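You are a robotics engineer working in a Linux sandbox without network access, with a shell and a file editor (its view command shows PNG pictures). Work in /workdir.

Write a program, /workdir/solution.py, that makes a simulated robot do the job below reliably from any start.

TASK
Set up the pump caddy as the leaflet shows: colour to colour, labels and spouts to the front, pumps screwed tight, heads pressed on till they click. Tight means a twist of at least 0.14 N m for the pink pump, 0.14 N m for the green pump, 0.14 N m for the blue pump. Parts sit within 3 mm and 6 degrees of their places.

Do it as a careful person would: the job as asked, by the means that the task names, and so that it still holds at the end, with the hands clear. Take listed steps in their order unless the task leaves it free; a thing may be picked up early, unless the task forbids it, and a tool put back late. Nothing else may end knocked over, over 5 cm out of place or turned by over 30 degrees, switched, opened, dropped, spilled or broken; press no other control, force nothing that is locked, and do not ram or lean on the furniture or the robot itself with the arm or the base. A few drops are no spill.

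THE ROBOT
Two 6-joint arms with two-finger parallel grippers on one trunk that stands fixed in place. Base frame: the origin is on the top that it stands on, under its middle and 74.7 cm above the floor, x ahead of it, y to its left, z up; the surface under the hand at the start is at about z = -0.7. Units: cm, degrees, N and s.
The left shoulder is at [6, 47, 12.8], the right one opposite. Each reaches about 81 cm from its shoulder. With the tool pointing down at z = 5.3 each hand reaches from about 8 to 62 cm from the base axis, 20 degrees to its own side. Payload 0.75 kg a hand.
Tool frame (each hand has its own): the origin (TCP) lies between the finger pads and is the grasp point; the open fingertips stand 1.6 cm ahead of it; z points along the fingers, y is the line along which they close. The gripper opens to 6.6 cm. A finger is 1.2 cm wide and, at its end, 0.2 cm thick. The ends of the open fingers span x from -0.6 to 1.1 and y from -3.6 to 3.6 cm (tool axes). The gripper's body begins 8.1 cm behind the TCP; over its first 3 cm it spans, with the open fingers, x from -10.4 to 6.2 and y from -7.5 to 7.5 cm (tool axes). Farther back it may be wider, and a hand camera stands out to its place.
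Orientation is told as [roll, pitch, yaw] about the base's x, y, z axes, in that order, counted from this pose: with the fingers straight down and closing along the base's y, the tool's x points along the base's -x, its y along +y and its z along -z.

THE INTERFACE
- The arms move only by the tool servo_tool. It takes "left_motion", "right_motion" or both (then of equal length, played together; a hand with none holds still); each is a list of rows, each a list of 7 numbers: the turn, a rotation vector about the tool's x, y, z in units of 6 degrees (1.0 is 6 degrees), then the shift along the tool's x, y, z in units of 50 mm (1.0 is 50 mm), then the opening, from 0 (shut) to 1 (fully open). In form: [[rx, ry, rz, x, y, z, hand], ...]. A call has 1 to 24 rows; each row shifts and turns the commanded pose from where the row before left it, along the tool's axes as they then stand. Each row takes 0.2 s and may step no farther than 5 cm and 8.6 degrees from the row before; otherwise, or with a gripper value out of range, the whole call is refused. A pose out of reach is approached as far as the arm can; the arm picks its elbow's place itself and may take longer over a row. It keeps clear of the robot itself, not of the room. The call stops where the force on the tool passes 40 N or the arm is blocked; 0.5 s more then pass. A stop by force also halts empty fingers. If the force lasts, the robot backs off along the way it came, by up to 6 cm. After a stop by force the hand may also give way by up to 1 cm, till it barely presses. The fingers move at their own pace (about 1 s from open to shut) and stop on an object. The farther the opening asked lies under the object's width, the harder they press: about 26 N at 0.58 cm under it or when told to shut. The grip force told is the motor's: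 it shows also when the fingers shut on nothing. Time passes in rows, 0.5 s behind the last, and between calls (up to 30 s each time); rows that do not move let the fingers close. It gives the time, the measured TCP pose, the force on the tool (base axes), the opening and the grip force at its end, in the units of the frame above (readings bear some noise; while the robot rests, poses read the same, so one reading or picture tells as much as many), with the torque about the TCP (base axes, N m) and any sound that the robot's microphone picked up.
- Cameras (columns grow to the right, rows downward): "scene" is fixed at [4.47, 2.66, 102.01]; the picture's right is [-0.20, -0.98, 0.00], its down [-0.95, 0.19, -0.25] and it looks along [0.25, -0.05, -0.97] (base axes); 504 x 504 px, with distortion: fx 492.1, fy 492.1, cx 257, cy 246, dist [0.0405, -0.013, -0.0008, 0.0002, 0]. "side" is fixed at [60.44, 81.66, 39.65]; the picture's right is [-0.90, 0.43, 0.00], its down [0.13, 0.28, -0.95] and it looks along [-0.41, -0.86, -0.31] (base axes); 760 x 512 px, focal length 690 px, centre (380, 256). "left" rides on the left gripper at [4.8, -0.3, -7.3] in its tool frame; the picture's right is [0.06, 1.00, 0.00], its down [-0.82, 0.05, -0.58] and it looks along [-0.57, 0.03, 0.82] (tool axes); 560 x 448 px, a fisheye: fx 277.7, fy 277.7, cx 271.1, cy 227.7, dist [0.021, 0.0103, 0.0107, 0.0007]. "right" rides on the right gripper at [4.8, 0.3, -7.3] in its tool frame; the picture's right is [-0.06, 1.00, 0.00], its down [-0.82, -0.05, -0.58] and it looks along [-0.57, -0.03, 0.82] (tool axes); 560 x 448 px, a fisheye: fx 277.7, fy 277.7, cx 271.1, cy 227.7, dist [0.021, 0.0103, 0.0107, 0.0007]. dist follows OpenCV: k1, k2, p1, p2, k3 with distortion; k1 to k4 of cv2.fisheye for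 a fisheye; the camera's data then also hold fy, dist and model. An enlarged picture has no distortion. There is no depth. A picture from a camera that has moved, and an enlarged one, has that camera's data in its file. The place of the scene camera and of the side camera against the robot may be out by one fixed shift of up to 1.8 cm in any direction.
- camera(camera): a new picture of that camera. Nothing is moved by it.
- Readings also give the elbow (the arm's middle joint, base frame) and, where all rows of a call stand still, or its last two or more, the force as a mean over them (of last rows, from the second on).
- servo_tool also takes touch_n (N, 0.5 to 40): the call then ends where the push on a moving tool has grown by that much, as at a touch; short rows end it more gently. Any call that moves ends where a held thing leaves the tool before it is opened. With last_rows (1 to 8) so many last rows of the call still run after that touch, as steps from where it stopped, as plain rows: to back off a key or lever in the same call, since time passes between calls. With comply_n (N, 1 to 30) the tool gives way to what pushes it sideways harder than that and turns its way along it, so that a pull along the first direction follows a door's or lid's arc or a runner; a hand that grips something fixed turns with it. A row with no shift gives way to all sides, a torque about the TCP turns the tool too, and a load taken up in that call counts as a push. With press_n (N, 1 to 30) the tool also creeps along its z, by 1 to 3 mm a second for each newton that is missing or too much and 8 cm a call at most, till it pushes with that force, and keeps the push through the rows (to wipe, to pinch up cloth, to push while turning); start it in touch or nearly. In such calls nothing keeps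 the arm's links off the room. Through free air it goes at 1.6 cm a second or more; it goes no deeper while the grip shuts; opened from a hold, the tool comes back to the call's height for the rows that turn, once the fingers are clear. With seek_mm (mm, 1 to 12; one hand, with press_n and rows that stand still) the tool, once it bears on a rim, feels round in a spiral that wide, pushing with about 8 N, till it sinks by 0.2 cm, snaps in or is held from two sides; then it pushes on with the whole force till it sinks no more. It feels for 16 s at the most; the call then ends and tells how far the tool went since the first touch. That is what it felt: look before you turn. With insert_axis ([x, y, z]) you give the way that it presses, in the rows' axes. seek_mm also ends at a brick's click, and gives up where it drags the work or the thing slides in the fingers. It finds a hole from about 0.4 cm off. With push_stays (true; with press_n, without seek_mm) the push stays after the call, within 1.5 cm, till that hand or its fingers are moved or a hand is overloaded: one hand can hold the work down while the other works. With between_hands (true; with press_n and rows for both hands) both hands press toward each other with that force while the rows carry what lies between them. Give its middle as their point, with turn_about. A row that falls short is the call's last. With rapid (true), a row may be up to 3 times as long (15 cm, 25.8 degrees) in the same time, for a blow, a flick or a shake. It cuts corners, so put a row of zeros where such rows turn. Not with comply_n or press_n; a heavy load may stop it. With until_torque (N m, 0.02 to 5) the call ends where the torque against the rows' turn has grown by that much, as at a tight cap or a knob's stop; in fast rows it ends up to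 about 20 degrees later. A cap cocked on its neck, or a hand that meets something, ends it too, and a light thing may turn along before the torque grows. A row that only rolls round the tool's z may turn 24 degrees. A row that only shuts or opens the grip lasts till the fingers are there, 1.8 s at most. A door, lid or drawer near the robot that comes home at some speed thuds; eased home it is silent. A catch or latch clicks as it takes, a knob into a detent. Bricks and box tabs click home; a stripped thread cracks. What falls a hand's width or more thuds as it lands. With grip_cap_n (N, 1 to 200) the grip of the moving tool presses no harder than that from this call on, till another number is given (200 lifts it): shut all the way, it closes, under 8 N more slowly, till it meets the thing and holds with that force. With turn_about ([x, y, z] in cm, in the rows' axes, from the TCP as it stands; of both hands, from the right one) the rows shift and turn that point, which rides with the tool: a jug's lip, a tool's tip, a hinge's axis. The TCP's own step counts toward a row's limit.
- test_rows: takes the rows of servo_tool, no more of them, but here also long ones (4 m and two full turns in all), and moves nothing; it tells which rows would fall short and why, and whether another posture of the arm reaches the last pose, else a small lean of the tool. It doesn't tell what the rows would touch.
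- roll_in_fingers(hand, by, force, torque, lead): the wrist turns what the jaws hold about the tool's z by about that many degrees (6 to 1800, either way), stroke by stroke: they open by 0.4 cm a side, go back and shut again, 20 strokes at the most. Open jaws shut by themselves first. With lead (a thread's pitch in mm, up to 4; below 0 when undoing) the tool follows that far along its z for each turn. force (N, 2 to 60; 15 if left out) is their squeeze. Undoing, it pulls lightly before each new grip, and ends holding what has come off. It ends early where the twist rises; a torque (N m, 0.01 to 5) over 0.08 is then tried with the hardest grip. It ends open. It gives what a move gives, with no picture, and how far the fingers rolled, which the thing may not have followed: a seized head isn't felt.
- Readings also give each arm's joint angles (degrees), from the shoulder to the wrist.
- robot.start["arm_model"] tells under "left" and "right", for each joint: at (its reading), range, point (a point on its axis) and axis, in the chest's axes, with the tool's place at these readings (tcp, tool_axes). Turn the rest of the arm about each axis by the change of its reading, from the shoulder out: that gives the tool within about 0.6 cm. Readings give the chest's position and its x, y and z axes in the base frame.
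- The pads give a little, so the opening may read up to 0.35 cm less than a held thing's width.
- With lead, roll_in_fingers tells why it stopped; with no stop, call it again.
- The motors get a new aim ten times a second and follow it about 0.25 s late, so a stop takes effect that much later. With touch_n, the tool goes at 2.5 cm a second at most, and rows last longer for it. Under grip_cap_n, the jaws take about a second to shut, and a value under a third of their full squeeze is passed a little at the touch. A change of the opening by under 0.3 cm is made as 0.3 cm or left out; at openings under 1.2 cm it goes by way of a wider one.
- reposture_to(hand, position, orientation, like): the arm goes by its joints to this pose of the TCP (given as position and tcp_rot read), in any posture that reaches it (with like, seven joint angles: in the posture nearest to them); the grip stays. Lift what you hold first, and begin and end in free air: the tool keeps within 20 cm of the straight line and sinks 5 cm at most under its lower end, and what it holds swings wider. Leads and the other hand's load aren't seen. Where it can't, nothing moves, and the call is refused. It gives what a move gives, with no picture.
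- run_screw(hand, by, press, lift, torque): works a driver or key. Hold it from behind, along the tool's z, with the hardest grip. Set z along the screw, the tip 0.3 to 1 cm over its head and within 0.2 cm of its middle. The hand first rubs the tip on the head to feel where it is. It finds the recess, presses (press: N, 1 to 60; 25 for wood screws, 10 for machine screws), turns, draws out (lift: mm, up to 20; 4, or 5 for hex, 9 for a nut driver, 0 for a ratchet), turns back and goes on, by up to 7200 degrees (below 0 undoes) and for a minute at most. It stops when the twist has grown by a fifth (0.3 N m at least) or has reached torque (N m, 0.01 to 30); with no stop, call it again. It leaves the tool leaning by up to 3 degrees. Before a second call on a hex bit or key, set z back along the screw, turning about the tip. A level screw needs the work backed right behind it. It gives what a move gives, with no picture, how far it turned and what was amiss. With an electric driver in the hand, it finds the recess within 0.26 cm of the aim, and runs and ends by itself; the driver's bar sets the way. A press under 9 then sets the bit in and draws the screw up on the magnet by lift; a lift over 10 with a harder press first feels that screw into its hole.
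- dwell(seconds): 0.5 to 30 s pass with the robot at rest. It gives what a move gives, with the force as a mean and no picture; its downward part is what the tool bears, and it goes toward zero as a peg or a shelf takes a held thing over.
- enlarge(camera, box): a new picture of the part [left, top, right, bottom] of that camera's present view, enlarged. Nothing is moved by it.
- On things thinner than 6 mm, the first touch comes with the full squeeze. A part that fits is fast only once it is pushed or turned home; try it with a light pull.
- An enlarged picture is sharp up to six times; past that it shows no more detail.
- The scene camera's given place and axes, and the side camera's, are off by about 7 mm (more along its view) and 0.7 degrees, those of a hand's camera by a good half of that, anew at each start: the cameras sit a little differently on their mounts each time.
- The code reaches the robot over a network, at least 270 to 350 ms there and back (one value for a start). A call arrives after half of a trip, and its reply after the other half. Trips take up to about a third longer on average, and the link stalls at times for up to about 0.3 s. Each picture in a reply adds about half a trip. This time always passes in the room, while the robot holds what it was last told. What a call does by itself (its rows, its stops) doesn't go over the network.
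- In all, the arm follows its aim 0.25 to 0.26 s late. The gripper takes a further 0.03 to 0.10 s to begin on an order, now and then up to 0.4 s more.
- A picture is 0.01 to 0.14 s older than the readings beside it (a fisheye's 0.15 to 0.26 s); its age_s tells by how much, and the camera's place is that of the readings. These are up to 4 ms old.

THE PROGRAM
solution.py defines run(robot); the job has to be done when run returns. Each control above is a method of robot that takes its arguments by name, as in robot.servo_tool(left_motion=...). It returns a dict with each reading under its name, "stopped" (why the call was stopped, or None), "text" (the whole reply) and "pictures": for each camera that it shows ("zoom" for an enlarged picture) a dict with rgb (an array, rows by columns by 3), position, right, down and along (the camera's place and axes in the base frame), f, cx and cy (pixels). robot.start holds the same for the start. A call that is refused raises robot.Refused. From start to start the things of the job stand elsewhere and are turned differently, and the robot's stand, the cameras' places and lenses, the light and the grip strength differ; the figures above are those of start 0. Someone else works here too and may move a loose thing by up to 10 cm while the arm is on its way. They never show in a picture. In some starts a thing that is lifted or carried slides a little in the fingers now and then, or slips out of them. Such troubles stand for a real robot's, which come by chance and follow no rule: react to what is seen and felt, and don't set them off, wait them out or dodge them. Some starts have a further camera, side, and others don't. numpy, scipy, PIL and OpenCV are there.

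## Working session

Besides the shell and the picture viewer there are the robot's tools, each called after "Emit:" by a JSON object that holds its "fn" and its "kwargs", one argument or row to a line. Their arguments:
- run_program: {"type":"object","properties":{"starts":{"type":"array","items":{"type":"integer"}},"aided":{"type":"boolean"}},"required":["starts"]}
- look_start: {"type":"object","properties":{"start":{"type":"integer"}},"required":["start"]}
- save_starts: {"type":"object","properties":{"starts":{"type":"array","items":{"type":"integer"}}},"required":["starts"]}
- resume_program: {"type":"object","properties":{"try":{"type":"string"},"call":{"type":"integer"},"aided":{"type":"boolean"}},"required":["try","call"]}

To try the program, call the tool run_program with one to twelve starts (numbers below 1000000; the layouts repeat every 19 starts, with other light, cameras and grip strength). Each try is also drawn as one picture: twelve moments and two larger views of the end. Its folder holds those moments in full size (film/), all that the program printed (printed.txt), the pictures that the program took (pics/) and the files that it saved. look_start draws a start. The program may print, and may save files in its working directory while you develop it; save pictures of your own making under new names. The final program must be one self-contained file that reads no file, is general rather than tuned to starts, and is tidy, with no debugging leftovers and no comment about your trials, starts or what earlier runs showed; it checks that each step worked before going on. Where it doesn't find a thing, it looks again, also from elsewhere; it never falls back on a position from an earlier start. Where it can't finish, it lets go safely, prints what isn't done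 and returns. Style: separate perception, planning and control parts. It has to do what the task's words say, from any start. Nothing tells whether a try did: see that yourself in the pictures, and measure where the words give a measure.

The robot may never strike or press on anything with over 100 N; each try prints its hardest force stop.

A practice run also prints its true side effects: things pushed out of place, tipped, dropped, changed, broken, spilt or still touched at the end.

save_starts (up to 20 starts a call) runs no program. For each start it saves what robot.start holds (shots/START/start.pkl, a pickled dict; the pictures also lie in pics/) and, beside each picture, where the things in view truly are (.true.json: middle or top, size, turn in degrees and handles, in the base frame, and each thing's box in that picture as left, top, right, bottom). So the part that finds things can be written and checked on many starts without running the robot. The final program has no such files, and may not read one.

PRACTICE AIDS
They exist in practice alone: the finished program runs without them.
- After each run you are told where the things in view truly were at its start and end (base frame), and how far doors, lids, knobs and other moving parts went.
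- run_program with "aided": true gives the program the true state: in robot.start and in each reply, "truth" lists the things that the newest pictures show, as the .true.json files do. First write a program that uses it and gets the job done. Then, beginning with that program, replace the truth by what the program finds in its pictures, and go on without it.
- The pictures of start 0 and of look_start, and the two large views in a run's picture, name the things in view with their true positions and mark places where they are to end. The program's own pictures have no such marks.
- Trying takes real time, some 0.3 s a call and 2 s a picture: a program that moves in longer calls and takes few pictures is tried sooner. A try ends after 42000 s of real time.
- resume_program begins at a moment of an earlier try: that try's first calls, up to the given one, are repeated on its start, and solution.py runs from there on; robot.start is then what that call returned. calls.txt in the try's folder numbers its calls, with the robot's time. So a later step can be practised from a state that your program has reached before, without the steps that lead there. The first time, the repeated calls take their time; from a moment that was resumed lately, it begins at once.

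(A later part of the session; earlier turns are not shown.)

Emit:
{"fn": "run_program", "kwargs": {
  "starts": [479,411,426,207,460,1058,1051,1005,11,1038,1010,1040]
}}

```text
start 479: the program ran to its end; ended at 1343 s after 704 calls; force stops 0; side effects: none; picture: runs/041_start479/film.png
truly, at the start (base frame, cm): pink shampoo bottle middle [44.0, 30.8, 6.0], turned -133.0 degrees; green conditioner bottle middle [23.8, 29.1, 6.0], turned -144.0 degrees; blue body wash bottle middle [41.2, 16.8, 6.0], turned 163.0 degrees; drip trough middle [45.6, -3.9, 1.8], turned 132.0 degrees; pink pump middle [29.4, -25.3, 7.0], turned -87.0 degrees; pink pump head middle [34.2, -18.8, 1.9], turned 12.0 degrees; green pump middle [43.4, -24.5, 7.0], turned -87.0 degrees; green pump head middle [27.5, -17.4, 1.9], turned -87.0 degrees; blue pump middle [36.4, -24.9, 7.0], turned -87.0 degrees; blue pump head middle [41.5, -16.6, 1.9], turned -87.0 degrees; pump caddy middle [31.1, 0.3, 2.6], turned -87.0 degrees; caddy work board middle [47.0, 1.2, 4.5], turned -87.0 degrees; caddy leaflet middle [63.6, 8.1, 14.0], turned -87.0 degrees; orange coupling middle [30.7, 42.1, 1.6], turned -95.0 degrees; green coupling middle [21.3, 41.6, 1.6], turned -95.0 degrees; inlet block middle [47.0, 46.8, 4.7], turned -87.0 degrees
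truly, at the end (base frame, cm): pink shampoo bottle middle [33.3, 7.6, 6.8], turned -88.0 degrees; green conditioner bottle middle [33.6, 0.5, 6.8], turned -87.0 degrees; blue body wash bottle middle [34.0, -6.7, 6.8], turned -88.0 degrees; drip trough middle [27.7, 0.0, 4.4], turned 93.0 degrees; pink pump middle [33.3, 7.6, 8.6], turned -99.0 degrees; pink pump head middle [31.8, 7.5, 14.3], turned -87.0 degrees; green pump middle [33.6, 0.5, 8.6], turned -61.0 degrees; green pump head middle [32.2, 0.4, 14.4], turned -87.0 degrees; blue pump middle [34.0, -6.7, 8.6], turned -63.0 degrees; blue pump head middle [32.5, -6.7, 14.4], turned -90.0 degrees; blue coupling middle [25.7, 47.9, 1.6], turned -95.0 degrees; blue pyjama shorts middle [38.0, -60.3, 3.2], its own corners (two of the hem, then the upper outer ends) [[37.2, -65.1, 0.0], [49.0, -63.9, 0.0], [49.8, -52.9, 0.3], [34.7, -51.2, 0.2]], the middle of its top edge [45.5, -57.7, 0.0], 19% lying open; pink coupling middle [35.1, 48.4, 1.6], turned -95.0 degrees; orange coupling middle [30.7, 42.1, 1.6], turned -95.0 degrees; green coupling middle [21.3, 41.6, 1.6], turned -95.0 degrees; dosing pump middle [44.6, 68.7, 6.2], turned -87.0 degrees
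The pump caddy is set up. Twist read on the pumps: pink 0.29, green 0.27, blue 0.26 N m.

start 411: the program ran to its end; ended at 1198 s after 633 calls; force stops 0; side effects: none; picture: runs/041_start411/film.png
truly, at the start (base frame, cm): pink shampoo bottle middle [50.6, 20.2, 5.7], turned 33.0 degrees; green conditioner bottle middle [21.4, 17.0, 5.7], turned -12.0 degrees; blue body wash bottle middle [46.3, 5.9, 5.7], turned -61.0 degrees; drip trough middle [45.9, -7.4, 1.4], turned 67.0 degrees; pink pump middle [23.8, -31.4, 6.6], turned -96.0 degrees; pink pump head middle [29.9, -24.5, 1.6], turned 140.0 degrees; green pump middle [37.7, -32.8, 6.6], turned -96.0 degrees; green pump head middle [23.1, -23.3, 1.6], turned -96.0 degrees; blue pump middle [30.8, -32.1, 6.6], turned -96.0 degrees; blue pump head middle [37.0, -24.7, 1.6], turned -96.0 degrees; pump caddy middle [29.3, -6.3, 2.2], turned -96.0 degrees; caddy work board middle [45.2, -7.9, 4.2], turned -96.0 degrees; caddy leaflet middle [62.6, -3.6, 13.7], turned -96.0 degrees; orange coupling middle [35.2, 35.0, 1.2], turned -104.0 degrees; green coupling middle [25.9, 36.0, 1.2], turned -104.0 degrees; inlet block middle [52.1, 37.2, 4.3], turned -96.0 degrees
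truly, at the end (base frame, cm): pink shampoo bottle middle [32.5, 0.6, 6.5], turned -97.0 degrees; green conditioner bottle middle [31.8, -6.6, 6.5], turned -97.0 degrees; blue body wash bottle middle [31.1, -13.8, 6.5], turned -96.0 degrees; drip trough middle [25.8, -5.9, 4.0], turned 85.0 degrees; pink pump middle [32.5, 0.6, 8.3], turned -72.0 degrees; pink pump head middle [31.1, 0.7, 13.9], turned -96.0 degrees; green pump middle [31.8, -6.6, 8.3], turned -41.0 degrees; green pump head middle [30.3, -6.5, 13.9], turned -95.0 degrees; blue pump middle [31.1, -13.8, 8.3], turned -75.0 degrees; blue pump head middle [29.6, -13.6, 13.9], turned -95.0 degrees; blue pyjama shorts middle [27.0, -67.3, 2.8], its own corners (two of the hem, then the upper outer ends) [[25.5, -72.0, -0.4], [37.3, -72.5, -0.4], [39.8, -61.8, 0.0], [25.2, -57.8, -0.2]], the middle of its top edge [34.9, -65.9, -0.4], 19% lying open; blue coupling middle [31.1, 41.5, 1.2], turned -104.0 degrees; green coupling middle [25.9, 36.0, 1.2], turned -104.0 degrees; pink coupling middle [40.5, 40.6, 1.2], turned -104.0 degrees; orange coupling middle [35.2, 35.0, 1.2], turned -104.0 degrees; dosing pump middle [53.0, 59.2, 5.9], turned -96.0 degrees
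The pump caddy is set up. Twist read on the pumps: pink 0.29, green 0.29, blue 0.36 N m.

start 426: the program ran to its end; ended at 1251 s after 657 calls; force stops 0; side effects: none; picture: runs/041_start426/film.png
truly, at the start (base frame, cm): pink shampoo bottle middle [45.6, 17.5, 5.2], turned -110.0 degrees; green conditioner bottle middle [32.9, 9.5, 5.2], turned 138.0 degrees; blue body wash bottle middle [13.7, 23.3, 4.3], turned 43.0 degrees; drip trough middle [44.0, -5.9, 0.9], turned 77.0 degrees; pink pump middle [21.9, -32.5, 6.1], turned -94.0 degrees; pink pump head middle [28.0, -24.9, 1.1], turned -94.0 degrees; green pump middle [35.8, -33.6, 6.1], turned -94.0 degrees; green pump head middle [21.0, -24.4, 1.1], turned -94.0 degrees; blue pump middle [28.9, -33.0, 6.1], turned -94.0 degrees; blue pump head middle [35.0, -25.5, 1.1], turned -94.0 degrees; pump caddy middle [26.8, -7.3, 1.7], turned -94.0 degrees; caddy work board middle [42.8, -8.5, 3.7], turned -94.0 degrees; caddy leaflet middle [60.1, -3.9, 13.2], turned -94.0 degrees; orange coupling middle [32.0, 34.2, 0.7], turned -103.0 degrees; green coupling middle [22.6, 34.9, 0.7], turned -103.0 degrees; inlet block middle [48.8, 36.6, 3.8], turned -94.0 degrees
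truly, at the end (base frame, cm): pink shampoo bottle middle [30.0, -0.3, 6.0], turned -96.0 degrees; green conditioner bottle middle [29.5, -7.5, 6.0], turned -95.0 degrees; blue body wash bottle middle [28.9, -14.7, 6.0], turned -96.0 degrees; drip trough middle [23.4, -7.1, 3.5], turned 85.0 degrees; pink pump middle [30.0, -0.3, 7.8], turned -65.0 degrees; pink pump head middle [28.5, -0.2, 13.5], turned -94.0 degrees; green pump middle [29.5, -7.5, 7.8], turned -75.0 degrees; green pump head middle [28.1, -7.4, 13.6], turned -94.0 degrees; blue pump middle [28.9, -14.7, 7.8], turned -37.0 degrees; blue pump head middle [27.4, -14.6, 13.5], turned -95.0 degrees; blue pyjama shorts middle [25.8, -68.3, 2.3], its own corners (two of the hem, then the upper outer ends) [[24.4, -73.0, -0.9], [36.2, -73.3, -0.8], [38.5, -62.6, -0.5], [23.8, -58.8, -0.7]], the middle of its top edge [33.6, -66.8, -0.8], 19% lying open; blue coupling middle [27.8, 40.5, 0.7], turned -103.0 degrees; dosing pump middle [49.2, 58.7, 5.4], turned -94.0 degrees; pink coupling middle [37.1, 39.8, 0.7], turned -103.0 degrees; green coupling middle [22.6, 34.9, 0.7], turned -103.0 degrees; orange coupling middle [32.0, 34.2, 0.7], turned -103.0 degrees
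The pump caddy is set up. Twist read on the pumps: pink 0.27, green 0.26, blue 0.29 N m.

start 207: the program ran to its end; ended at 1324 s after 698 calls; force stops 0; side effects: none; picture: runs/041_start207/film.png
truly, at the start (base frame, cm): pink shampoo bottle middle [33.9, 20.1, 5.5], turned 11.0 degrees; green conditioner bottle middle [25.0, 27.9, 5.5], turned -19.0 degrees; blue body wash bottle middle [11.3, 26.2, 1.8], turned -25.0 degrees; drip trough middle [47.2, 1.0, 1.3], turned 82.0 degrees; pink pump middle [28.5, -23.5, 6.5], turned -88.0 degrees; pink pump head middle [33.8, -15.3, 1.4], turned -88.0 degrees; green pump middle [42.5, -23.1, 6.5], turned -88.0 degrees; green pump head middle [26.8, -15.5, 1.4], turned -88.0 degrees; blue pump middle [35.5, -23.3, 6.5], turned -88.0 degrees; blue pump head middle [40.8, -15.1, 1.4], turned -88.0 degrees; pump caddy middle [30.8, 2.1, 2.1], turned -88.0 degrees; caddy work board middle [46.8, 2.5, 4.0], turned -88.0 degrees; caddy leaflet middle [63.5, 9.0, 13.5], turned -88.0 degrees; orange coupling middle [31.5, 43.9, 1.1], turned -96.0 degrees; green coupling middle [22.1, 43.6, 1.1], turned -96.0 degrees; inlet block middle [48.0, 48.1, 4.2], turned -88.0 degrees
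truly, at the end (base frame, cm): pink shampoo bottle middle [33.2, 9.4, 6.3], turned -89.0 degrees; green conditioner bottle middle [33.3, 2.1, 6.3], turned -88.0 degrees; blue body wash bottle middle [33.6, -5.0, 6.3], turned -90.0 degrees; drip trough middle [27.4, 1.9, 3.9], turned 92.0 degrees; pink pump middle [33.2, 9.4, 8.1], turned -95.0 degrees; pink pump head middle [31.7, 9.4, 13.8], turned -88.0 degrees; green pump middle [33.3, 2.1, 8.1], turned -61.0 degrees; green pump head middle [31.8, 2.1, 13.8], turned -89.0 degrees; blue pump middle [33.6, -5.0, 8.1], turned -65.0 degrees; blue pump head middle [32.1, -5.0, 13.8], turned -88.0 degrees; blue pyjama shorts middle [36.2, -58.7, 2.7], its own corners (two of the hem, then the upper outer ends) [[35.3, -63.5, -0.5], [47.1, -62.6, -0.5], [48.2, -51.6, -0.2], [33.2, -49.5, -0.3]], the middle of its top edge [43.8, -56.3, -0.5], 19% lying open; blue coupling middle [26.7, 49.8, 1.1], turned -96.0 degrees; pink coupling middle [36.1, 50.0, 1.1], turned -96.0 degrees; green coupling middle [22.1, 43.6, 1.1], turned -96.0 degrees; orange coupling middle [31.5, 43.9, 1.1], turned -96.0 degrees; inlet block middle [48.0, 48.1, 4.2], turned -88.0 degrees
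The pump caddy is set up. Twist read on the pumps: pink 0.30, green 0.32, blue 0.30 N m.

start 460: the program ran to its end; ended at 1401 s after 742 calls; force stops 0; side effects: none; picture: runs/041_start460/film.png
truly, at the start (base frame, cm): pink shampoo bottle middle [44.0, 30.8, 6.0], turned -133.0 degrees; green conditioner bottle middle [23.8, 29.1, 6.0], turned -144.0 degrees; blue body wash bottle middle [41.2, 16.8, 6.0], turned 163.0 degrees; drip trough middle [45.6, -3.9, 1.8], turned 132.0 degrees; pink pump middle [29.4, -25.3, 7.0], turned -87.0 degrees; pink pump head middle [34.2, -18.8, 1.9], turned 12.0 degrees; green pump middle [43.4, -24.5, 7.0], turned -87.0 degrees; green pump head middle [27.5, -17.4, 1.9], turned -87.0 degrees; blue pump middle [36.4, -24.9, 7.0], turned -87.0 degrees; blue pump head middle [41.5, -16.6, 1.9], turned -87.0 degrees; pump caddy middle [31.1, 0.3, 2.6], turned -87.0 degrees; caddy work board middle [47.0, 1.2, 4.5], turned -87.0 degrees; caddy leaflet middle [63.6, 8.1, 14.0], turned -87.0 degrees; orange coupling middle [30.7, 42.1, 1.6], turned -95.0 degrees; green coupling middle [21.3, 41.6, 1.6], turned -95.0 degrees; inlet block middle [47.0, 46.8, 4.7], turned -87.0 degrees
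truly, at the end (base frame, cm): pink shampoo bottle middle [33.2, 7.6, 6.8], turned -86.0 degrees; green conditioner bottle middle [33.6, 0.5, 6.8], turned -88.0 degrees; blue body wash bottle middle [33.9, -6.8, 6.8], turned -87.0 degrees; drip trough middle [27.6, 0.3, 4.4], turned 93.0 degrees; pink pump middle [33.2, 7.6, 8.6], turned -35.0 degrees; pink pump head middle [31.8, 7.5, 14.4], turned -87.0 degrees; green pump middle [33.6, 0.5, 8.6], turned -49.0 degrees; green pump head middle [32.1, 0.4, 14.3], turned -87.0 degrees; blue pump middle [33.9, -6.8, 8.6], turned -38.0 degrees; blue pump head middle [32.5, -6.9, 14.3], turned -87.0 degrees; blue coupling middle [25.7, 47.9, 1.6], turned -95.0 degrees; blue pyjama shorts middle [38.0, -60.3, 3.2], its own corners (two of the hem, then the upper outer ends) [[37.2, -65.1, 0.0], [49.0, -63.9, 0.0], [49.8, -52.9, 0.3], [34.7, -51.2, 0.2]], the middle of its top edge [45.5, -57.7, 0.0], 19% lying open; pink coupling middle [35.1, 48.4, 1.6], turned -95.0 degrees; orange coupling middle [30.7, 42.1, 1.6], turned -95.0 degrees; green coupling middle [21.3, 41.6, 1.6], turned -95.0 degrees; dosing pump middle [44.6, 68.7, 6.2], turned -87.0 degrees
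Setback: the fingers met something on their way to the pink head.
The pump caddy is set up. Twist read on the pumps: pink 0.28, green 0.28, blue 0.28 N m.

start 1058: the program ran to its end; ended at 1130 s after 604 calls; force stops 0; side effects: none; picture: runs/041_start1058/film.png
truly, at the start (base frame, cm): pink shampoo bottle middle [12.4, 13.8, 4.7], turned -119.0 degrees; green conditioner bottle middle [39.8, 17.0, 5.6], turned -2.0 degrees; blue body wash bottle middle [35.8, 8.9, 5.6], turned -44.0 degrees; drip trough middle [36.9, -14.9, 1.4], turned -86.0 degrees; pink pump middle [14.9, -32.9, 6.6], turned -104.0 degrees; pink pump head middle [22.2, -26.5, 1.5], turned -104.0 degrees; green pump middle [28.4, -36.4, 6.6], turned -104.0 degrees; green pump head middle [15.4, -24.8, 1.5], turned -104.0 degrees; blue pump middle [21.6, -34.7, 6.6], turned -104.0 degrees; blue pump head middle [29.0, -28.2, 1.5], turned -104.0 degrees; pump caddy middle [24.0, -9.0, 2.2], turned -104.0 degrees; caddy work board middle [39.5, -12.9, 4.1], turned -104.0 degrees; caddy leaflet middle [57.3, -11.2, 13.6], turned -104.0 degrees; orange coupling middle [36.0, 31.1, 1.2], turned -112.0 degrees; blue pyjama shorts middle [12.7, -68.9, 2.7], its own corners (two of the hem, then the upper outer ends) [[10.6, -73.3, -0.4], [22.2, -75.6, -0.4], [26.2, -65.4, -0.1], [12.3, -59.2, -0.2]], the middle of its top edge [20.7, -68.7, -0.4], 19% lying open; green coupling middle [26.9, 33.4, 1.2], turned -112.0 degrees
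truly, at the end (base frame, cm): pink shampoo bottle middle [28.3, -2.6, 6.4], turned -104.0 degrees; green conditioner bottle middle [26.5, -9.6, 6.4], turned -105.0 degrees; blue body wash bottle middle [24.7, -16.6, 6.4], turned -106.0 degrees; drip trough middle [20.6, -8.1, 4.0], turned -104.0 degrees; pink pump middle [28.3, -2.6, 8.2], turned -80.0 degrees; pink pump head middle [26.9, -2.3, 13.9], turned -103.0 degrees; green pump middle [26.5, -9.6, 8.2], turned -74.0 degrees; green pump head middle [25.0, -9.2, 13.9], turned -104.0 degrees; blue pump middle [24.7, -16.6, 8.2], turned -93.0 degrees; blue pump head middle [23.3, -16.2, 14.0], turned -104.0 degrees; blue pyjama shorts middle [12.7, -68.9, 2.7], its own corners (two of the hem, then the upper outer ends) [[10.6, -73.3, -0.4], [22.2, -75.6, -0.4], [26.2, -65.4, -0.1], [12.3, -59.2, -0.2]], the middle of its top edge [20.7, -68.7, -0.4], 19% lying open; blue coupling middle [32.9, 38.0, 1.2], turned -112.0 degrees; green coupling middle [26.9, 33.4, 1.2], turned -112.0 degrees; pink coupling middle [42.0, 35.7, 1.2], turned -112.0 degrees; orange coupling middle [36.0, 31.1, 1.2], turned -112.0 degrees; doser work board middle [56.4, 54.1, 2.4], turned -104.0 degrees
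Setback: the right arm was stopped on its way: stopped in row 7 (right hand): the held thing left the tool; the commanded pose is now the measured one.
The pump caddy is set up. Twist read on the pumps: pink 0.31, green 0.27, blue 0.27 N m.

start 1051: the program ran to its end; ended at 1452 s after 715 calls; force stops 0; side effects: none; picture: runs/041_start1051/film.png
truly, at the start (base frame, cm): pink shampoo bottle middle [49.3, 28.0, 5.5], turned 33.0 degrees; green conditioner bottle middle [7.8, 28.2, 4.6], turned 69.0 degrees; blue body wash bottle middle [35.3, 33.9, 5.5], turned 109.0 degrees; drip trough middle [46.3, 12.1, 1.2], turned 125.0 degrees; pink pump middle [26.7, -17.5, 6.4], turned -92.0 degrees; pink pump head middle [32.6, -9.7, 1.4], turned -92.0 degrees; green pump middle [40.7, -18.0, 6.4], turned -92.0 degrees; green pump head middle [25.6, -9.4, 1.4], turned -92.0 degrees; blue pump middle [33.7, -17.8, 6.4], turned -92.0 degrees; blue pump head middle [39.6, -10.0, 1.4], turned -92.0 degrees; pump caddy middle [30.7, 7.9, 2.0], turned -92.0 degrees; caddy work board middle [46.7, 7.2, 4.0], turned -92.0 degrees; caddy leaflet middle [63.8, 12.5, 13.5], turned -92.0 degrees; orange coupling middle [34.3, 49.5, 1.0], turned -100.0 degrees; green coupling middle [24.9, 49.9, 1.0], turned -100.0 degrees; inlet block middle [51.0, 52.6, 4.1], turned -92.0 degrees
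truly, at the end (base frame, cm): pink shampoo bottle middle [33.6, 15.0, 6.3], turned -95.0 degrees; green conditioner bottle middle [33.4, 7.7, 6.3], turned -92.0 degrees; blue body wash bottle middle [33.1, 0.6, 6.3], turned -92.0 degrees; drip trough middle [27.3, 8.1, 3.8], turned 88.0 degrees; pink pump middle [33.6, 15.0, 8.1], turned 8.0 degrees; pink pump head middle [49.5, 5.3, 1.4], turned 154.0 degrees; green pump middle [33.4, 7.7, 8.1], turned -51.0 degrees; green pump head middle [31.9, 7.8, 13.8], turned -92.0 degrees; blue pump middle [33.1, 0.6, 8.1], turned -62.0 degrees; blue pump head middle [31.6, 0.6, 13.9], turned -92.0 degrees; blue pyjama shorts middle [32.0, -53.1, 2.6], its own corners (two of the hem, then the upper outer ends) [[30.8, -57.8, -0.5], [42.6, -57.8, -0.5], [44.4, -46.9, -0.2], [29.6, -43.7, -0.4]], the middle of its top edge [39.7, -51.3, -0.5], 19% lying open; blue coupling middle [29.9, 55.7, 1.0], turned -100.0 degrees; green coupling middle [24.9, 49.9, 1.0], turned -100.0 degrees; orange coupling middle [34.3, 49.5, 1.0], turned -100.0 degrees; pink coupling middle [39.3, 55.3, 1.0], turned -100.0 degrees; inlet block middle [51.0, 52.6, 4.1], turned -92.0 degrees
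Setback: the pink head is not where it was.
Setback: no arm can bring the pink head to its place.
Setback: no arm can bring the pink head to its place.
Setback: no arm can bring the pink head to its place.
Setback: no arm can bring the pink head to its place.
Setback: no arm can bring the pink head to its place.
Not done: pink head.

start 1005: the program ran to its end; ended at 1314 s after 691 calls; force stops 0; side effects: none; picture: runs/041_start1005/film.png
truly, at the start (base frame, cm): pink shampoo bottle middle [33.9, 20.1, 5.5], turned 11.0 degrees; green conditioner bottle middle [25.0, 27.9, 5.5], turned -19.0 degrees; blue body wash bottle middle [11.2, 26.2, 1.8], turned -25.0 degrees; drip trough middle [47.2, 1.0, 1.3], turned 82.0 degrees; pink pump middle [28.5, -23.5, 6.5], turned -88.0 degrees; pink pump head middle [33.8, -15.3, 1.4], turned -88.0 degrees; green pump middle [42.5, -23.1, 6.5], turned -88.0 degrees; green pump head middle [26.8, -15.5, 1.4], turned -88.0 degrees; blue pump middle [35.5, -23.3, 6.5], turned -88.0 degrees; blue pump head middle [40.8, -15.1, 1.4], turned -88.0 degrees; pump caddy middle [30.8, 2.1, 2.1], turned -88.0 degrees; caddy work board middle [46.8, 2.6, 4.0], turned -88.0 degrees; caddy leaflet middle [63.5, 9.0, 13.5], turned -88.0 degrees; orange coupling middle [31.5, 43.9, 1.1], turned -96.0 degrees; green coupling middle [22.1, 43.6, 1.1], turned -96.0 degrees; inlet block middle [47.9, 48.1, 4.2], turned -88.0 degrees
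truly, at the end (base frame, cm): pink shampoo bottle middle [33.2, 9.4, 6.3], turned -90.0 degrees; green conditioner bottle middle [33.3, 2.3, 6.3], turned -88.0 degrees; blue body wash bottle middle [33.6, -5.0, 6.3], turned -90.0 degrees; drip trough middle [27.3, 1.9, 3.9], turned 92.0 degrees; pink pump middle [33.2, 9.4, 8.1], turned -90.0 degrees; pink pump head middle [31.7, 9.4, 13.8], turned -88.0 degrees; green pump middle [33.3, 2.3, 8.1], turned -58.0 degrees; green pump head middle [31.8, 2.2, 13.8], turned -88.0 degrees; blue pump middle [33.6, -5.0, 8.1], turned -70.0 degrees; blue pump head middle [32.1, -5.0, 13.8], turned -89.0 degrees; blue pyjama shorts middle [36.2, -58.7, 2.7], its own corners (two of the hem, then the upper outer ends) [[35.3, -63.5, -0.5], [47.1, -62.5, -0.5], [48.2, -51.6, -0.2], [33.2, -49.5, -0.3]], the middle of its top edge [43.8, -56.3, -0.5], 19% lying open; blue coupling middle [26.6, 49.8, 1.1], turned -96.0 degrees; pink coupling middle [36.0, 50.0, 1.1], turned -96.0 degrees; green coupling middle [22.1, 43.6, 1.1], turned -96.0 degrees; orange coupling middle [31.5, 43.9, 1.1], turned -96.0 degrees; dosing pump middle [46.1, 70.1, 5.7], turned -88.0 degrees
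The pump caddy is set up. Twist read on the pumps: pink 0.28, green 0.28, blue 0.27 N m.

start 11: the program ran to its end; ended at 1527 s after 735 calls; force stops 0; side effects: none; picture: runs/041_start11/film.png
truly, at the start (base frame, cm): pink shampoo bottle middle [36.6, 21.2, 6.1], turned 107.0 degrees; green conditioner bottle middle [46.9, 13.6, 6.1], turned -100.0 degrees; blue body wash bottle middle [26.4, 24.1, 6.1], turned 152.0 degrees; drip trough middle [45.9, -14.3, 1.9], turned 77.0 degrees; pink pump middle [25.2, -29.8, 7.1], turned -91.0 degrees; pink pump head middle [31.0, -21.5, 2.0], turned 177.0 degrees; green pump middle [39.2, -30.0, 7.1], turned -91.0 degrees; green pump head middle [23.5, -23.0, 2.0], turned 38.0 degrees; blue pump middle [32.2, -29.9, 7.1], turned -91.0 degrees; blue pump head middle [37.8, -22.0, 2.0], turned -91.0 degrees; pump caddy middle [28.4, -4.4, 2.7], turned -91.0 degrees; caddy work board middle [44.4, -4.5, 4.6], turned -91.0 degrees; caddy leaflet middle [61.4, 1.3, 14.1], turned -91.0 degrees; orange coupling middle [30.7, 37.4, 1.7], turned -99.0 degrees; green coupling middle [21.3, 37.4, 1.7], turned -99.0 degrees; inlet block middle [47.3, 40.9, 4.8], turned -91.0 degrees
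truly, at the end (base frame, cm): pink shampoo bottle middle [31.1, 2.8, 6.9], turned -91.0 degrees; green conditioner bottle middle [31.0, -4.4, 6.9], turned -93.0 degrees; blue body wash bottle middle [31.0, -11.6, 6.9], turned -93.0 degrees; drip trough middle [25.0, -4.3, 4.5], turned 90.0 degrees; pink pump middle [31.1, 2.8, 8.7], turned -78.0 degrees; pink pump head middle [29.6, 2.8, 14.3], turned -90.0 degrees; green pump middle [31.0, -4.4, 8.7], turned -52.0 degrees; green pump head middle [29.5, -4.4, 14.4], turned -91.0 degrees; blue pump middle [31.0, -11.6, 8.7], turned -26.0 degrees; blue pump head middle [29.4, -11.6, 14.2], turned -91.0 degrees; blue pyjama shorts middle [31.6, -65.3, 3.3], its own corners (two of the hem, then the upper outer ends) [[30.5, -70.1, 0.1], [42.3, -69.6, 0.1], [43.8, -58.7, 0.4], [28.9, -56.0, 0.3]], the middle of its top edge [39.2, -63.2, 0.1], 19% lying open; blue coupling middle [26.1, 43.4, 1.7], turned -99.0 degrees; pink coupling middle [35.5, 43.3, 1.7], turned -99.0 degrees; dosing pump middle [46.3, 63.0, 6.3], turned -91.0 degrees; orange coupling middle [30.7, 37.4, 1.7], turned -99.0 degrees; green coupling middle [21.3, 37.4, 1.7], turned -99.0 degrees
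Setback: the left arm was stopped on its way: stopped in row 15 (left hand): the held thing left the tool; the commanded pose is now the measured one.
Setback: the pink head is not where it was.
Setback: no arm can bring the pink head to its place.
The pump caddy is set up. Twist read on the pumps: pink 0.33, green 0.27, blue 0.27 N m.

start 1038: the program ran to its end; ended at 1135 s after 597 calls; force stops 0; side effects: none; picture: runs/041_start1038/film.png
truly, at the start (base frame, cm): pink shampoo bottle middle [50.6, 20.2, 5.7], turned 33.0 degrees; green conditioner bottle middle [21.4, 17.0, 5.7], turned -12.0 degrees; blue body wash bottle middle [46.3, 5.9, 5.7], turned -61.0 degrees; drip trough middle [45.9, -7.4, 1.4], turned 67.0 degrees; pink pump middle [23.8, -31.4, 6.6], turned -96.0 degrees; pink pump head middle [29.9, -24.5, 1.6], turned 140.0 degrees; green pump middle [37.7, -32.8, 6.6], turned -96.0 degrees; green pump head middle [23.1, -23.3, 1.6], turned -96.0 degrees; blue pump middle [30.8, -32.1, 6.6], turned -96.0 degrees; blue pump head middle [37.0, -24.7, 1.6], turned -96.0 degrees; dosing pump middle [53.0, 59.2, 5.9], turned -96.0 degrees; doser work board middle [51.9, 60.8, 2.5], turned -96.0 degrees; softener canister middle [54.6, 75.6, 7.5], turned -96.0 degrees; pink coupling middle [40.5, 40.6, 1.2], turned -104.0 degrees; blue coupling middle [31.1, 41.5, 1.2], turned -104.0 degrees; inlet block middle [52.1, 37.2, 4.3], turned -96.0 degrees
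truly, at the end (base frame, cm): pink shampoo bottle middle [32.6, 0.6, 6.5], turned -96.0 degrees; green conditioner bottle middle [31.9, -6.6, 6.5], turned -97.0 degrees; blue body wash bottle middle [31.1, -13.8, 6.5], turned -97.0 degrees; drip trough middle [25.8, -6.0, 4.0], turned 84.0 degrees; pink pump middle [32.6, 0.6, 8.3], turned -72.0 degrees; pink pump head middle [31.2, 0.8, 14.0], turned -96.0 degrees; green pump middle [31.9, -6.6, 8.3], turned -81.0 degrees; green pump head middle [30.4, -6.4, 13.9], turned -95.0 degrees; blue pump middle [31.1, -13.8, 8.3], turned -86.0 degrees; blue pump head middle [29.7, -13.6, 14.0], turned -96.0 degrees; blue pyjama shorts middle [27.0, -67.3, 2.8], its own corners (two of the hem, then the upper outer ends) [[25.5, -72.0, -0.4], [37.3, -72.5, -0.4], [39.8, -61.8, 0.0], [25.2, -57.8, -0.2]], the middle of its top edge [34.9, -65.9, -0.4], 19% lying open; blue coupling middle [31.1, 41.5, 1.2], turned -104.0 degrees; green coupling middle [25.9, 36.0, 1.2], turned -104.0 degrees; pink coupling middle [40.5, 40.6, 1.2], turned -104.0 degrees; orange coupling middle [35.2, 35.0, 1.2], turned -104.0 degrees; dosing pump middle [53.0, 59.2, 5.9], turned -96.0 degrees
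The pump caddy is set up. Twist read on the pumps: pink 0.26, green 0.25, blue 0.31 N m.

start 1010: the program ran to its end; ended at 1261 s after 684 calls; force stops 0; side effects: none; picture: runs/041_start1010/film.png
truly, at the start (base frame, cm): pink shampoo bottle middle [13.3, 18.5, 4.9], turned 164.0 degrees; green conditioner bottle middle [43.5, -5.1, 5.8], turned 44.0 degrees; blue body wash bottle middle [44.0, 27.1, 5.8], turned -84.0 degrees; drip trough middle [42.9, 12.1, 1.6], turned 89.0 degrees; pink pump middle [24.8, -27.8, 6.8], turned -91.0 degrees; pink pump head middle [29.7, -18.1, 1.7], turned 156.0 degrees; green pump middle [38.8, -27.9, 6.8], turned -91.0 degrees; green pump head middle [23.4, -19.8, 1.7], turned -91.0 degrees; blue pump middle [31.8, -27.8, 6.8], turned -91.0 degrees; blue pump head middle [37.4, -19.9, 1.7], turned -91.0 degrees; pump caddy middle [28.1, -2.3, 2.4], turned -91.0 degrees; caddy work board middle [44.1, -2.5, 4.3], turned -91.0 degrees; caddy leaflet middle [61.0, 3.4, 13.8], turned -91.0 degrees; orange coupling middle [30.4, 39.4, 1.4], turned -99.0 degrees; green coupling middle [21.0, 39.5, 1.4], turned -99.0 degrees
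truly, at the end (base frame, cm): pink shampoo bottle middle [30.8, 4.8, 6.6], turned -92.0 degrees; green conditioner bottle middle [30.6, -2.3, 6.6], turned -92.0 degrees; blue body wash bottle middle [30.6, -9.6, 6.6], turned -91.0 degrees; drip trough middle [24.7, -2.4, 4.2], turned 89.0 degrees; pink pump middle [30.8, 4.8, 8.4], turned -80.0 degrees; pink pump head middle [29.3, 4.8, 14.1], turned -91.0 degrees; green pump middle [30.6, -2.3, 8.4], turned -56.0 degrees; green pump head middle [29.2, -2.3, 14.1], turned -90.0 degrees; blue pump middle [30.6, -9.6, 8.4], turned -75.0 degrees; blue pump head middle [29.1, -9.6, 14.1], turned -91.0 degrees; blue pyjama shorts middle [31.2, -63.2, 3.0], its own corners (two of the hem, then the upper outer ends) [[30.1, -68.0, -0.2], [42.0, -67.5, -0.2], [43.4, -56.7, 0.1], [28.5, -53.9, 0.0]], the middle of its top edge [38.9, -61.2, -0.2], 19% lying open; blue coupling middle [25.7, 45.5, 1.4], turned -99.0 degrees; pink coupling middle [35.1, 45.4, 1.4], turned -99.0 degrees; dosing pump middle [45.9, 65.0, 6.0], turned -91.0 degrees; orange coupling middle [30.4, 39.4, 1.4], turned -99.0 degrees; green coupling middle [21.0, 39.5, 1.4], turned -99.0 degrees
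The pump caddy is set up. Twist read on the pumps: pink 0.29, green 0.25, blue 0.29 N m.

start 1040: the program ran to its end; ended at 1257 s after 656 calls; force stops 0; side effects: none; picture: runs/041_start1040/film.png
truly, at the start (base frame, cm): pink shampoo bottle middle [12.9, 17.7, 1.5], turned 133.0 degrees; green conditioner bottle middle [36.3, 27.4, 5.2], turned -176.0 degrees; blue body wash bottle middle [45.5, 28.4, 5.2], turned -60.0 degrees; drip trough middle [47.5, -7.9, 0.9], turned -90.0 degrees; pink pump middle [24.3, -25.8, 6.1], turned -93.0 degrees; pink pump head middle [30.2, -18.1, 1.1], turned -93.0 degrees; green pump middle [38.3, -26.4, 6.1], turned -93.0 degrees; green pump head middle [21.3, -19.0, 1.1], turned -55.0 degrees; blue pump middle [31.3, -26.1, 6.1], turned -93.0 degrees; blue pump head middle [37.2, -18.4, 1.1], turned -93.0 degrees; pump caddy middle [28.4, -0.5, 1.7], turned -93.0 degrees; caddy work board middle [44.4, -1.2, 3.7], turned -93.0 degrees; caddy leaflet middle [61.5, 4.1, 13.2], turned -93.0 degrees; orange coupling middle [32.2, 41.2, 0.7], turned -101.0 degrees; blue pyjama shorts middle [29.4, -61.5, 2.3], its own corners (two of the hem, then the upper outer ends) [[28.2, -66.2, -0.9], [40.0, -66.1, -0.9], [41.9, -55.3, -0.5], [27.1, -52.1, -0.7]], the middle of its top edge [37.2, -59.7, -0.8], 19% lying open; green coupling middle [22.8, 41.6, 0.7], turned -101.0 degrees
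truly, at the end (base frame, cm): pink shampoo bottle middle [31.3, 6.6, 6.0], turned -94.0 degrees; green conditioner bottle middle [31.0, -0.6, 6.0], turned -95.0 degrees; blue body wash bottle middle [30.7, -7.8, 6.0], turned -94.0 degrees; drip trough middle [24.9, -0.5, 3.5], turned -93.0 degrees; pink pump middle [31.3, 6.6, 7.8], turned -63.0 degrees; pink pump head middle [29.9, 6.7, 13.5], turned -92.0 degrees; green pump middle [31.0, -0.6, 7.8], turned -65.0 degrees; green pump head middle [29.5, -0.5, 13.4], turned -92.0 degrees; blue pump middle [30.7, -7.8, 7.8], turned -69.0 degrees; blue pump head middle [29.2, -7.7, 13.4], turned -93.0 degrees; blue pyjama shorts middle [29.4, -61.5, 2.3], its own corners (two of the hem, then the upper outer ends) [[28.2, -66.2, -0.9], [40.0, -66.1, -0.9], [41.9, -55.3, -0.5], [27.1, -52.1, -0.7]], the middle of its top edge [37.2, -59.7, -0.8], 19% lying open; blue coupling middle [27.8, 47.4, 0.7], turned -101.0 degrees; pink coupling middle [37.2, 46.9, 0.7], turned -101.0 degrees; green coupling middle [22.8, 41.6, 0.7], turned -101.0 degrees; orange coupling middle [32.2, 41.2, 0.7], turned -101.0 degrees; dosing pump middle [48.6, 66.2, 5.4], turned -93.0 degrees
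The pump caddy is set up. Twist read on the pumps: pink 0.27, green 0.27, blue 0.29 N m.
```

```bash
cd /workdir; for s in 1051 11 460; do echo == $s; grep -n -E "LEG.*head|TROUBLE|examine pink head|pink head cand" runs/041_start$s/log.txt | cut -c1-170; done; grep -h "LEG.*head" runs/041_start{479,411,426,207,1058,1005,1038,1010,1040}/log.txt | cut -c1-130
```

```text
== 1051
26:[13 10] pink head cand 0.87 sup 0.99 [ 17.49   4.04   0.00] [ 0.00 -0.00  1.00]
28:[13 10] pink head cand 0.86 sup 0.99 [17.50  4.03 -0.02] [ 0.00 -0.00  1.00]
556:[501 922] LEG pink head right lean -15 at [ 0.00  0.00  1.75] cost 5.68 False [  7.52  16.00   0.00]
582:[523 978] LEG pink head left lean -15 at [ 0.00  0.00  1.75] cost 0.60 True [-7.04  2.66 12.46]
587:[530 999] TROUBLE pink head the pink head is not where it was
590:[538 1013] pink head cand 0.86 sup 0.87 [ 0.14 19.42 -0.03] [-0.00 -0.00  1.00]
592:[538 1013] pink head cand 0.83 sup 0.88 [ 0.14 19.42 -0.05] [-0.00 -0.00  1.00]
633:[545 1029] examine pink head (array([  0.83,  20.70,   0.92]), array([ 0.98,  0.20,  0.01]))
649:[547 1036] examine pink head (array([  0.61,  19.49,   2.16]), array([ 0.01,  0.06, -1.00]))
673:[549 1043] examine pink head (array([  0.52,  19.57,   2.15]), array([-0.01,  0.04, -1.00]))
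674:[549 1043] TROUBLE pink head no arm can bring the pink head to its place
694:[563 1095] examine pink head (array([  0.55,  19.54,   2.19]), array([-0.00,  0.03, -1.00]))
695:[563 1095] TROUBLE pink head no arm can bring the pink head to its place
715:[576 1141] examine pink head (array([  0.50,  19.51,   2.23]), array([ 0.00,  0.02, -1.00]))
716:[576 1141] TROUBLE pink head no arm can bring the pink head to its place
717:[579 1168] LEG green head left lean -15 at [ 0.00  0.00  1.75] cost 1.17 True [  0.07   2.67  12.41]
769:[624 1241] LEG blue head left lean -30 at [ 0.00 -1.48  1.75] cost 8.41 False [  9.00  17.48   0.00]
792:[652 1303] LEG blue head right lean -15 at [ 0.00  0.00  1.75] cost 0.50 True [  7.24   2.68  12.37]
856:[707 1398] TROUBLE pink head no arm can bring the pink head to its place
857:[710 1420] TROUBLE pink head no arm can bring the pink head to its place
== 11
30:[12 10] pink head cand 0.89 sup 0.97 [18.59  2.74 -0.01] [ 0.00 -0.00  1.00]
32:[12 10] pink head cand 0.84 sup 0.97 [18.59  2.74 -0.01] [ 0.00 -0.00  1.00]
186:[125 272] TROUBLE green bottle the left arm was stopped on its way: stopped in row 15 (left hand): the held thing left the tool; the commanded pose is now the measure
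608:[513 977] LEG pink head right lean -15 at [ 0.00  0.00  1.75] cost 1.64 True [-7.20  2.68 12.37]
613:[516 986] TROUBLE pink head the pink head is not where it was
618:[523 996] pink head cand 0.62 sup 0.29 [-5.63 -1.58  3.59] [-0.00 -0.00  1.00]
621:[523 996] pink head cand 0.60 sup 0.56 [-6.22 -0.84  3.60] [-0.00  0.00  1.00]
624:[524 996] pink head cand 0.61 sup 0.28 [-48.21   6.64   0.01] [-0.00  0.00  1.00]
627:[524 996] pink head cand 0.67 sup 0.36 [-48.21   6.74   0.01] [ 0.00 -0.00  1.00]
675:[529 1011] examine pink head None
710:[531 1029] examine pink head None
745:[533 1040] examine pink head None
831:[541 1087] examine pink head (array([-4.13, -1.22,  3.40]), array([-0.01,  0.03,  1.00]))
832:[541 1087] TROUBLE pink head no arm can bring the pink head to its place
837:[548 1127] pink head cand 0.61 sup 0.24 [-5.56 -1.52  3.60] [ 0.00  0.00  1.00]
840:[548 1127] pink head cand 0.59 sup 0.24 [-5.52 -1.21  3.60] [ 0.00 -0.00  1.00]
843:[549 1127] pink head cand 0.61 sup 0.29 [-48.21   6.67   0.01] [-0.00  0.00  1.00]
846:[549 1127] pink head cand 0.67 sup 0.35 [-48.21   6.74   0.01] [-0.00 -0.00  1.00]
900:[561 1163] examine pink head None
903:[563 1171] examine pink head (array([26.70,  3.29, -0.01]), array([ 0.00, -0.00,  1.00]))
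904:[563 1171] LEG pink head right lean -45 at [ 0.00  0.00  1.75] cost 4.86 False [-4.52 16.00  0.00]
929:[586 1230] LEG pink head left lean -15 at [ 0.00  0.00  1.75] cost 0.47 True [-7.20  2.68 12.37]
985:[635 1317] LEG green head right lean 0 at [ 0.00  0.00  1.75] cost 0.41 True [-0.01  2.66 12.36]
1016:[664 1377] LEG blue head right lean -30 at [ 0.00 -1.48  1.75] cost 7.85 False [  9.00  14.52   0.00]
1040:[688 1442] LEG blue head right lean 0 at [ 0.00  0.00  1.75] cost 0.13 True [  7.20   2.67  12.35]
== 460
26:[12 9] pink head cand 0.87 sup 1.00 [ 17.78   1.92   0.02] [-0.00  0.00  1.00]
29:[12 9] pink head cand 0.34 sup 0.00 [27.78 -3.44  0.03] [ 0.00  0.00  1.00]
31:[12 9] pink head cand 0.85 sup 1.00 [17.78  1.92 -0.00] [-0.00  0.00  1.00]
537:[512 947] LEG pink head right lean 0 at [ 0.00  0.00  1.75] cost 5.18 False [ 12.52  16.00   0.00]
561:[535 1000] LEG pink head right lean -30 at [ 0.00  0.00  1.75] cost 1.33 True [-7.18  2.64 12.38]
601:[576 1076] TROUBLE pink head the fingers met something on their way to the pink head
650:[612 1141] LEG green head right lean -15 at [ 0.00  0.00  1.75] cost 1.31 True [-0.01  2.67 12.35]
703:[665 1231] LEG blue head right lean -30 at [ 0.00 -1.48  1.75] cost 7.82 False [  9.00  14.52   0.00]
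727:[694 1308] LEG blue head right lean 0 at [ 0.00  0.00  1.75] cost 0.20 True [  7.19   2.67  12.35]
803:[739 1392] examine pink head (array([-7.13,  2.69, 12.37]), array([-0.00, -0.00,  1.00]))
[522 975] LEG pink head right lean 0 at [ 0.00  0.00  1.75] cost 5.18 False [ 12.52  16.00   0.00]
[544 1032] LEG pink head right lean -30 at [ 0.00  0.00  1.75] cost 1.30 True [-7.15  2.67 12.40]
[593 1119] LEG green head right lean -15 at [ 0.00  0.00  1.75] cost 1.27 True [  0.00   2.66  12.38]
[641 1205] LEG blue head right lean -30 at [ 0.00 -1.48  1.75] cost 7.87 False [ 12.52  16.00   0.00]
[666 1271] LEG blue head right lean 0 at [ 0.00  0.00  1.75] cost 0.01 True [  7.20   2.67  12.36]
[505 942] LEG pink head right lean -15 at [ 0.00  0.00  1.75] cost 1.30 True [-7.21  2.67 12.36]
[551 1022] LEG green head right lean 0 at [ 0.00  0.00  1.75] cost 0.86 True [  0.00   2.70  12.35]
[577 1070] LEG blue head right lean -30 at [ 0.00 -1.48  1.75] cost 7.84 False [  9.00  14.52   0.00]
[600 1137] LEG blue head right lean 0 at [ 0.00  0.00  1.75] cost 0.12 True [  7.19   2.69  12.35]
[539 1018] LEG pink head right lean 0 at [ 0.00  0.00  1.75] cost 1.82 True [-7.14  2.71 12.38]
[569 1067] LEG green head right lean 0 at [ 0.00  0.00  1.75] cost 0.86 True [  0.01   2.72  12.42]
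[599 1117] LEG blue head right lean -30 at [ 0.00 -1.48  1.75] cost 7.84 False [  9.00  14.52   0.00]
[622 1186] LEG blue head right lean 0 at [ 0.00  0.00  1.75] cost 0.12 True [  7.19   2.72  12.41]
[498 911] LEG pink head right lean -15 at [ 0.00  0.00  1.75] cost 5.77 False [  5.48  16.00   0.00]
[525 975] LEG pink head left lean -30 at [ 0.00  0.00  1.75] cost 0.95 True [-7.18  2.72 12.37]
[578 1070] LEG green head right lean -15 at [ 0.00  0.00  1.75] cost 1.59 True [  0.03   2.67  12.39]
[626 1158] LEG blue head right lean -30 at [ 0.00 -1.48  1.75] cost 7.84 False [ 12.52  16.00   0.00]
[651 1227] LEG blue head right lean 0 at [ 0.00  0.00  1.75] cost 0.05 True [  7.19   2.69  12.35]
[490 910] LEG pink head right lean 0 at [ 0.00  0.00  1.75] cost 1.47 True [-7.18  2.67 12.36]
[519 957] LEG green head right lean 0 at [ 0.00  0.00  1.75] cost 0.87 True [-0.01  2.66 12.36]
[544 998] LEG blue head right lean -30 at [ 0.00 -1.48  1.75] cost 7.99 False [  9.74  14.71   0.00]
[569 1068] LEG blue head right lean 0 at [ 0.00  0.00  1.75] cost 0.07 True [  7.23   2.65  12.35]
[498 929] LEG pink head right lean -15 at [ 0.00  0.00  1.75] cost 5.75 False [  5.48  16.00   0.00]
[525 992] LEG pink head left lean -30 at [ 0.00  0.00  1.75] cost 0.94 True [-7.09  2.67 12.43]
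[573 1080] LEG green head right lean -15 at [ 0.00  0.00  1.75] cost 1.62 True [  0.05   2.65  12.42]
[627 1178] LEG blue head right lean -30 at [ 0.00 -1.48  1.75] cost 7.78 False [ 12.52  16.00   0.00]
[660 1260] LEG blue head right lean 0 at [ 0.00  0.00  1.75] cost 0.04 True [  7.19   2.70  12.35]
[476 892] LEG pink head right lean -15 at [ 0.00  0.00  1.75] cost 1.42 True [-7.14  2.73 12.37]
[519 968] LEG green head right lean 0 at [ 0.00  0.00  1.75] cost 0.86 True [  0.03   2.74  12.35]
[544 1013] LEG blue head right lean -30 at [ 0.00 -1.48  1.75] cost 7.91 False [  9.00  14.52   0.00]
[568 1080] LEG blue head right lean 0 at [ 0.00  0.00  1.75] cost 0.12 True [  7.24   2.75  12.36]
[515 924] LEG pink head right lean 0 at [ 0.00  0.00  1.75] cost 5.13 False [ 10.29  16.74   0.00]
[537 976] LEG pink head right lean -15 at [ 0.00  0.00  1.75] cost 1.07 True [-7.21  2.67 12.35]
[591 1068] LEG green head right lean 0 at [ 0.00  0.00  1.75] cost 0.95 True [-0.02  2.66 12.37]
[621 1121] LEG blue head right lean -30 at [ 0.00 -1.48  1.75] cost 7.82 False [  9.00  14.52   0.00]
[651 1200] LEG blue head right lean 0 at [ 0.00  0.00  1.75] cost 0.13 True [  7.20   2.70  12.38]
[493 923] LEG pink head right lean -15 at [ 0.00  0.00  1.75] cost 5.62 False [  0.48  16.00   0.00]
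[518 988] LEG pink head left lean -15 at [ 0.00  0.00  1.75] cost 0.81 True [-7.12  2.67 12.41]
[569 1080] LEG green head right lean 0 at [ 0.00  0.00  1.75] cost 1.43 True [  0.03   2.69  12.35]
[597 1130] LEG blue head right lean -30 at [ 0.00 -1.48  1.75] cost 7.81 False [ 12.52  16.00   0.00]
[624 1200] LEG blue head right lean 0 at [ 0.00  0.00  1.75] cost 0.01 True [  7.21   2.68  12.35]
```

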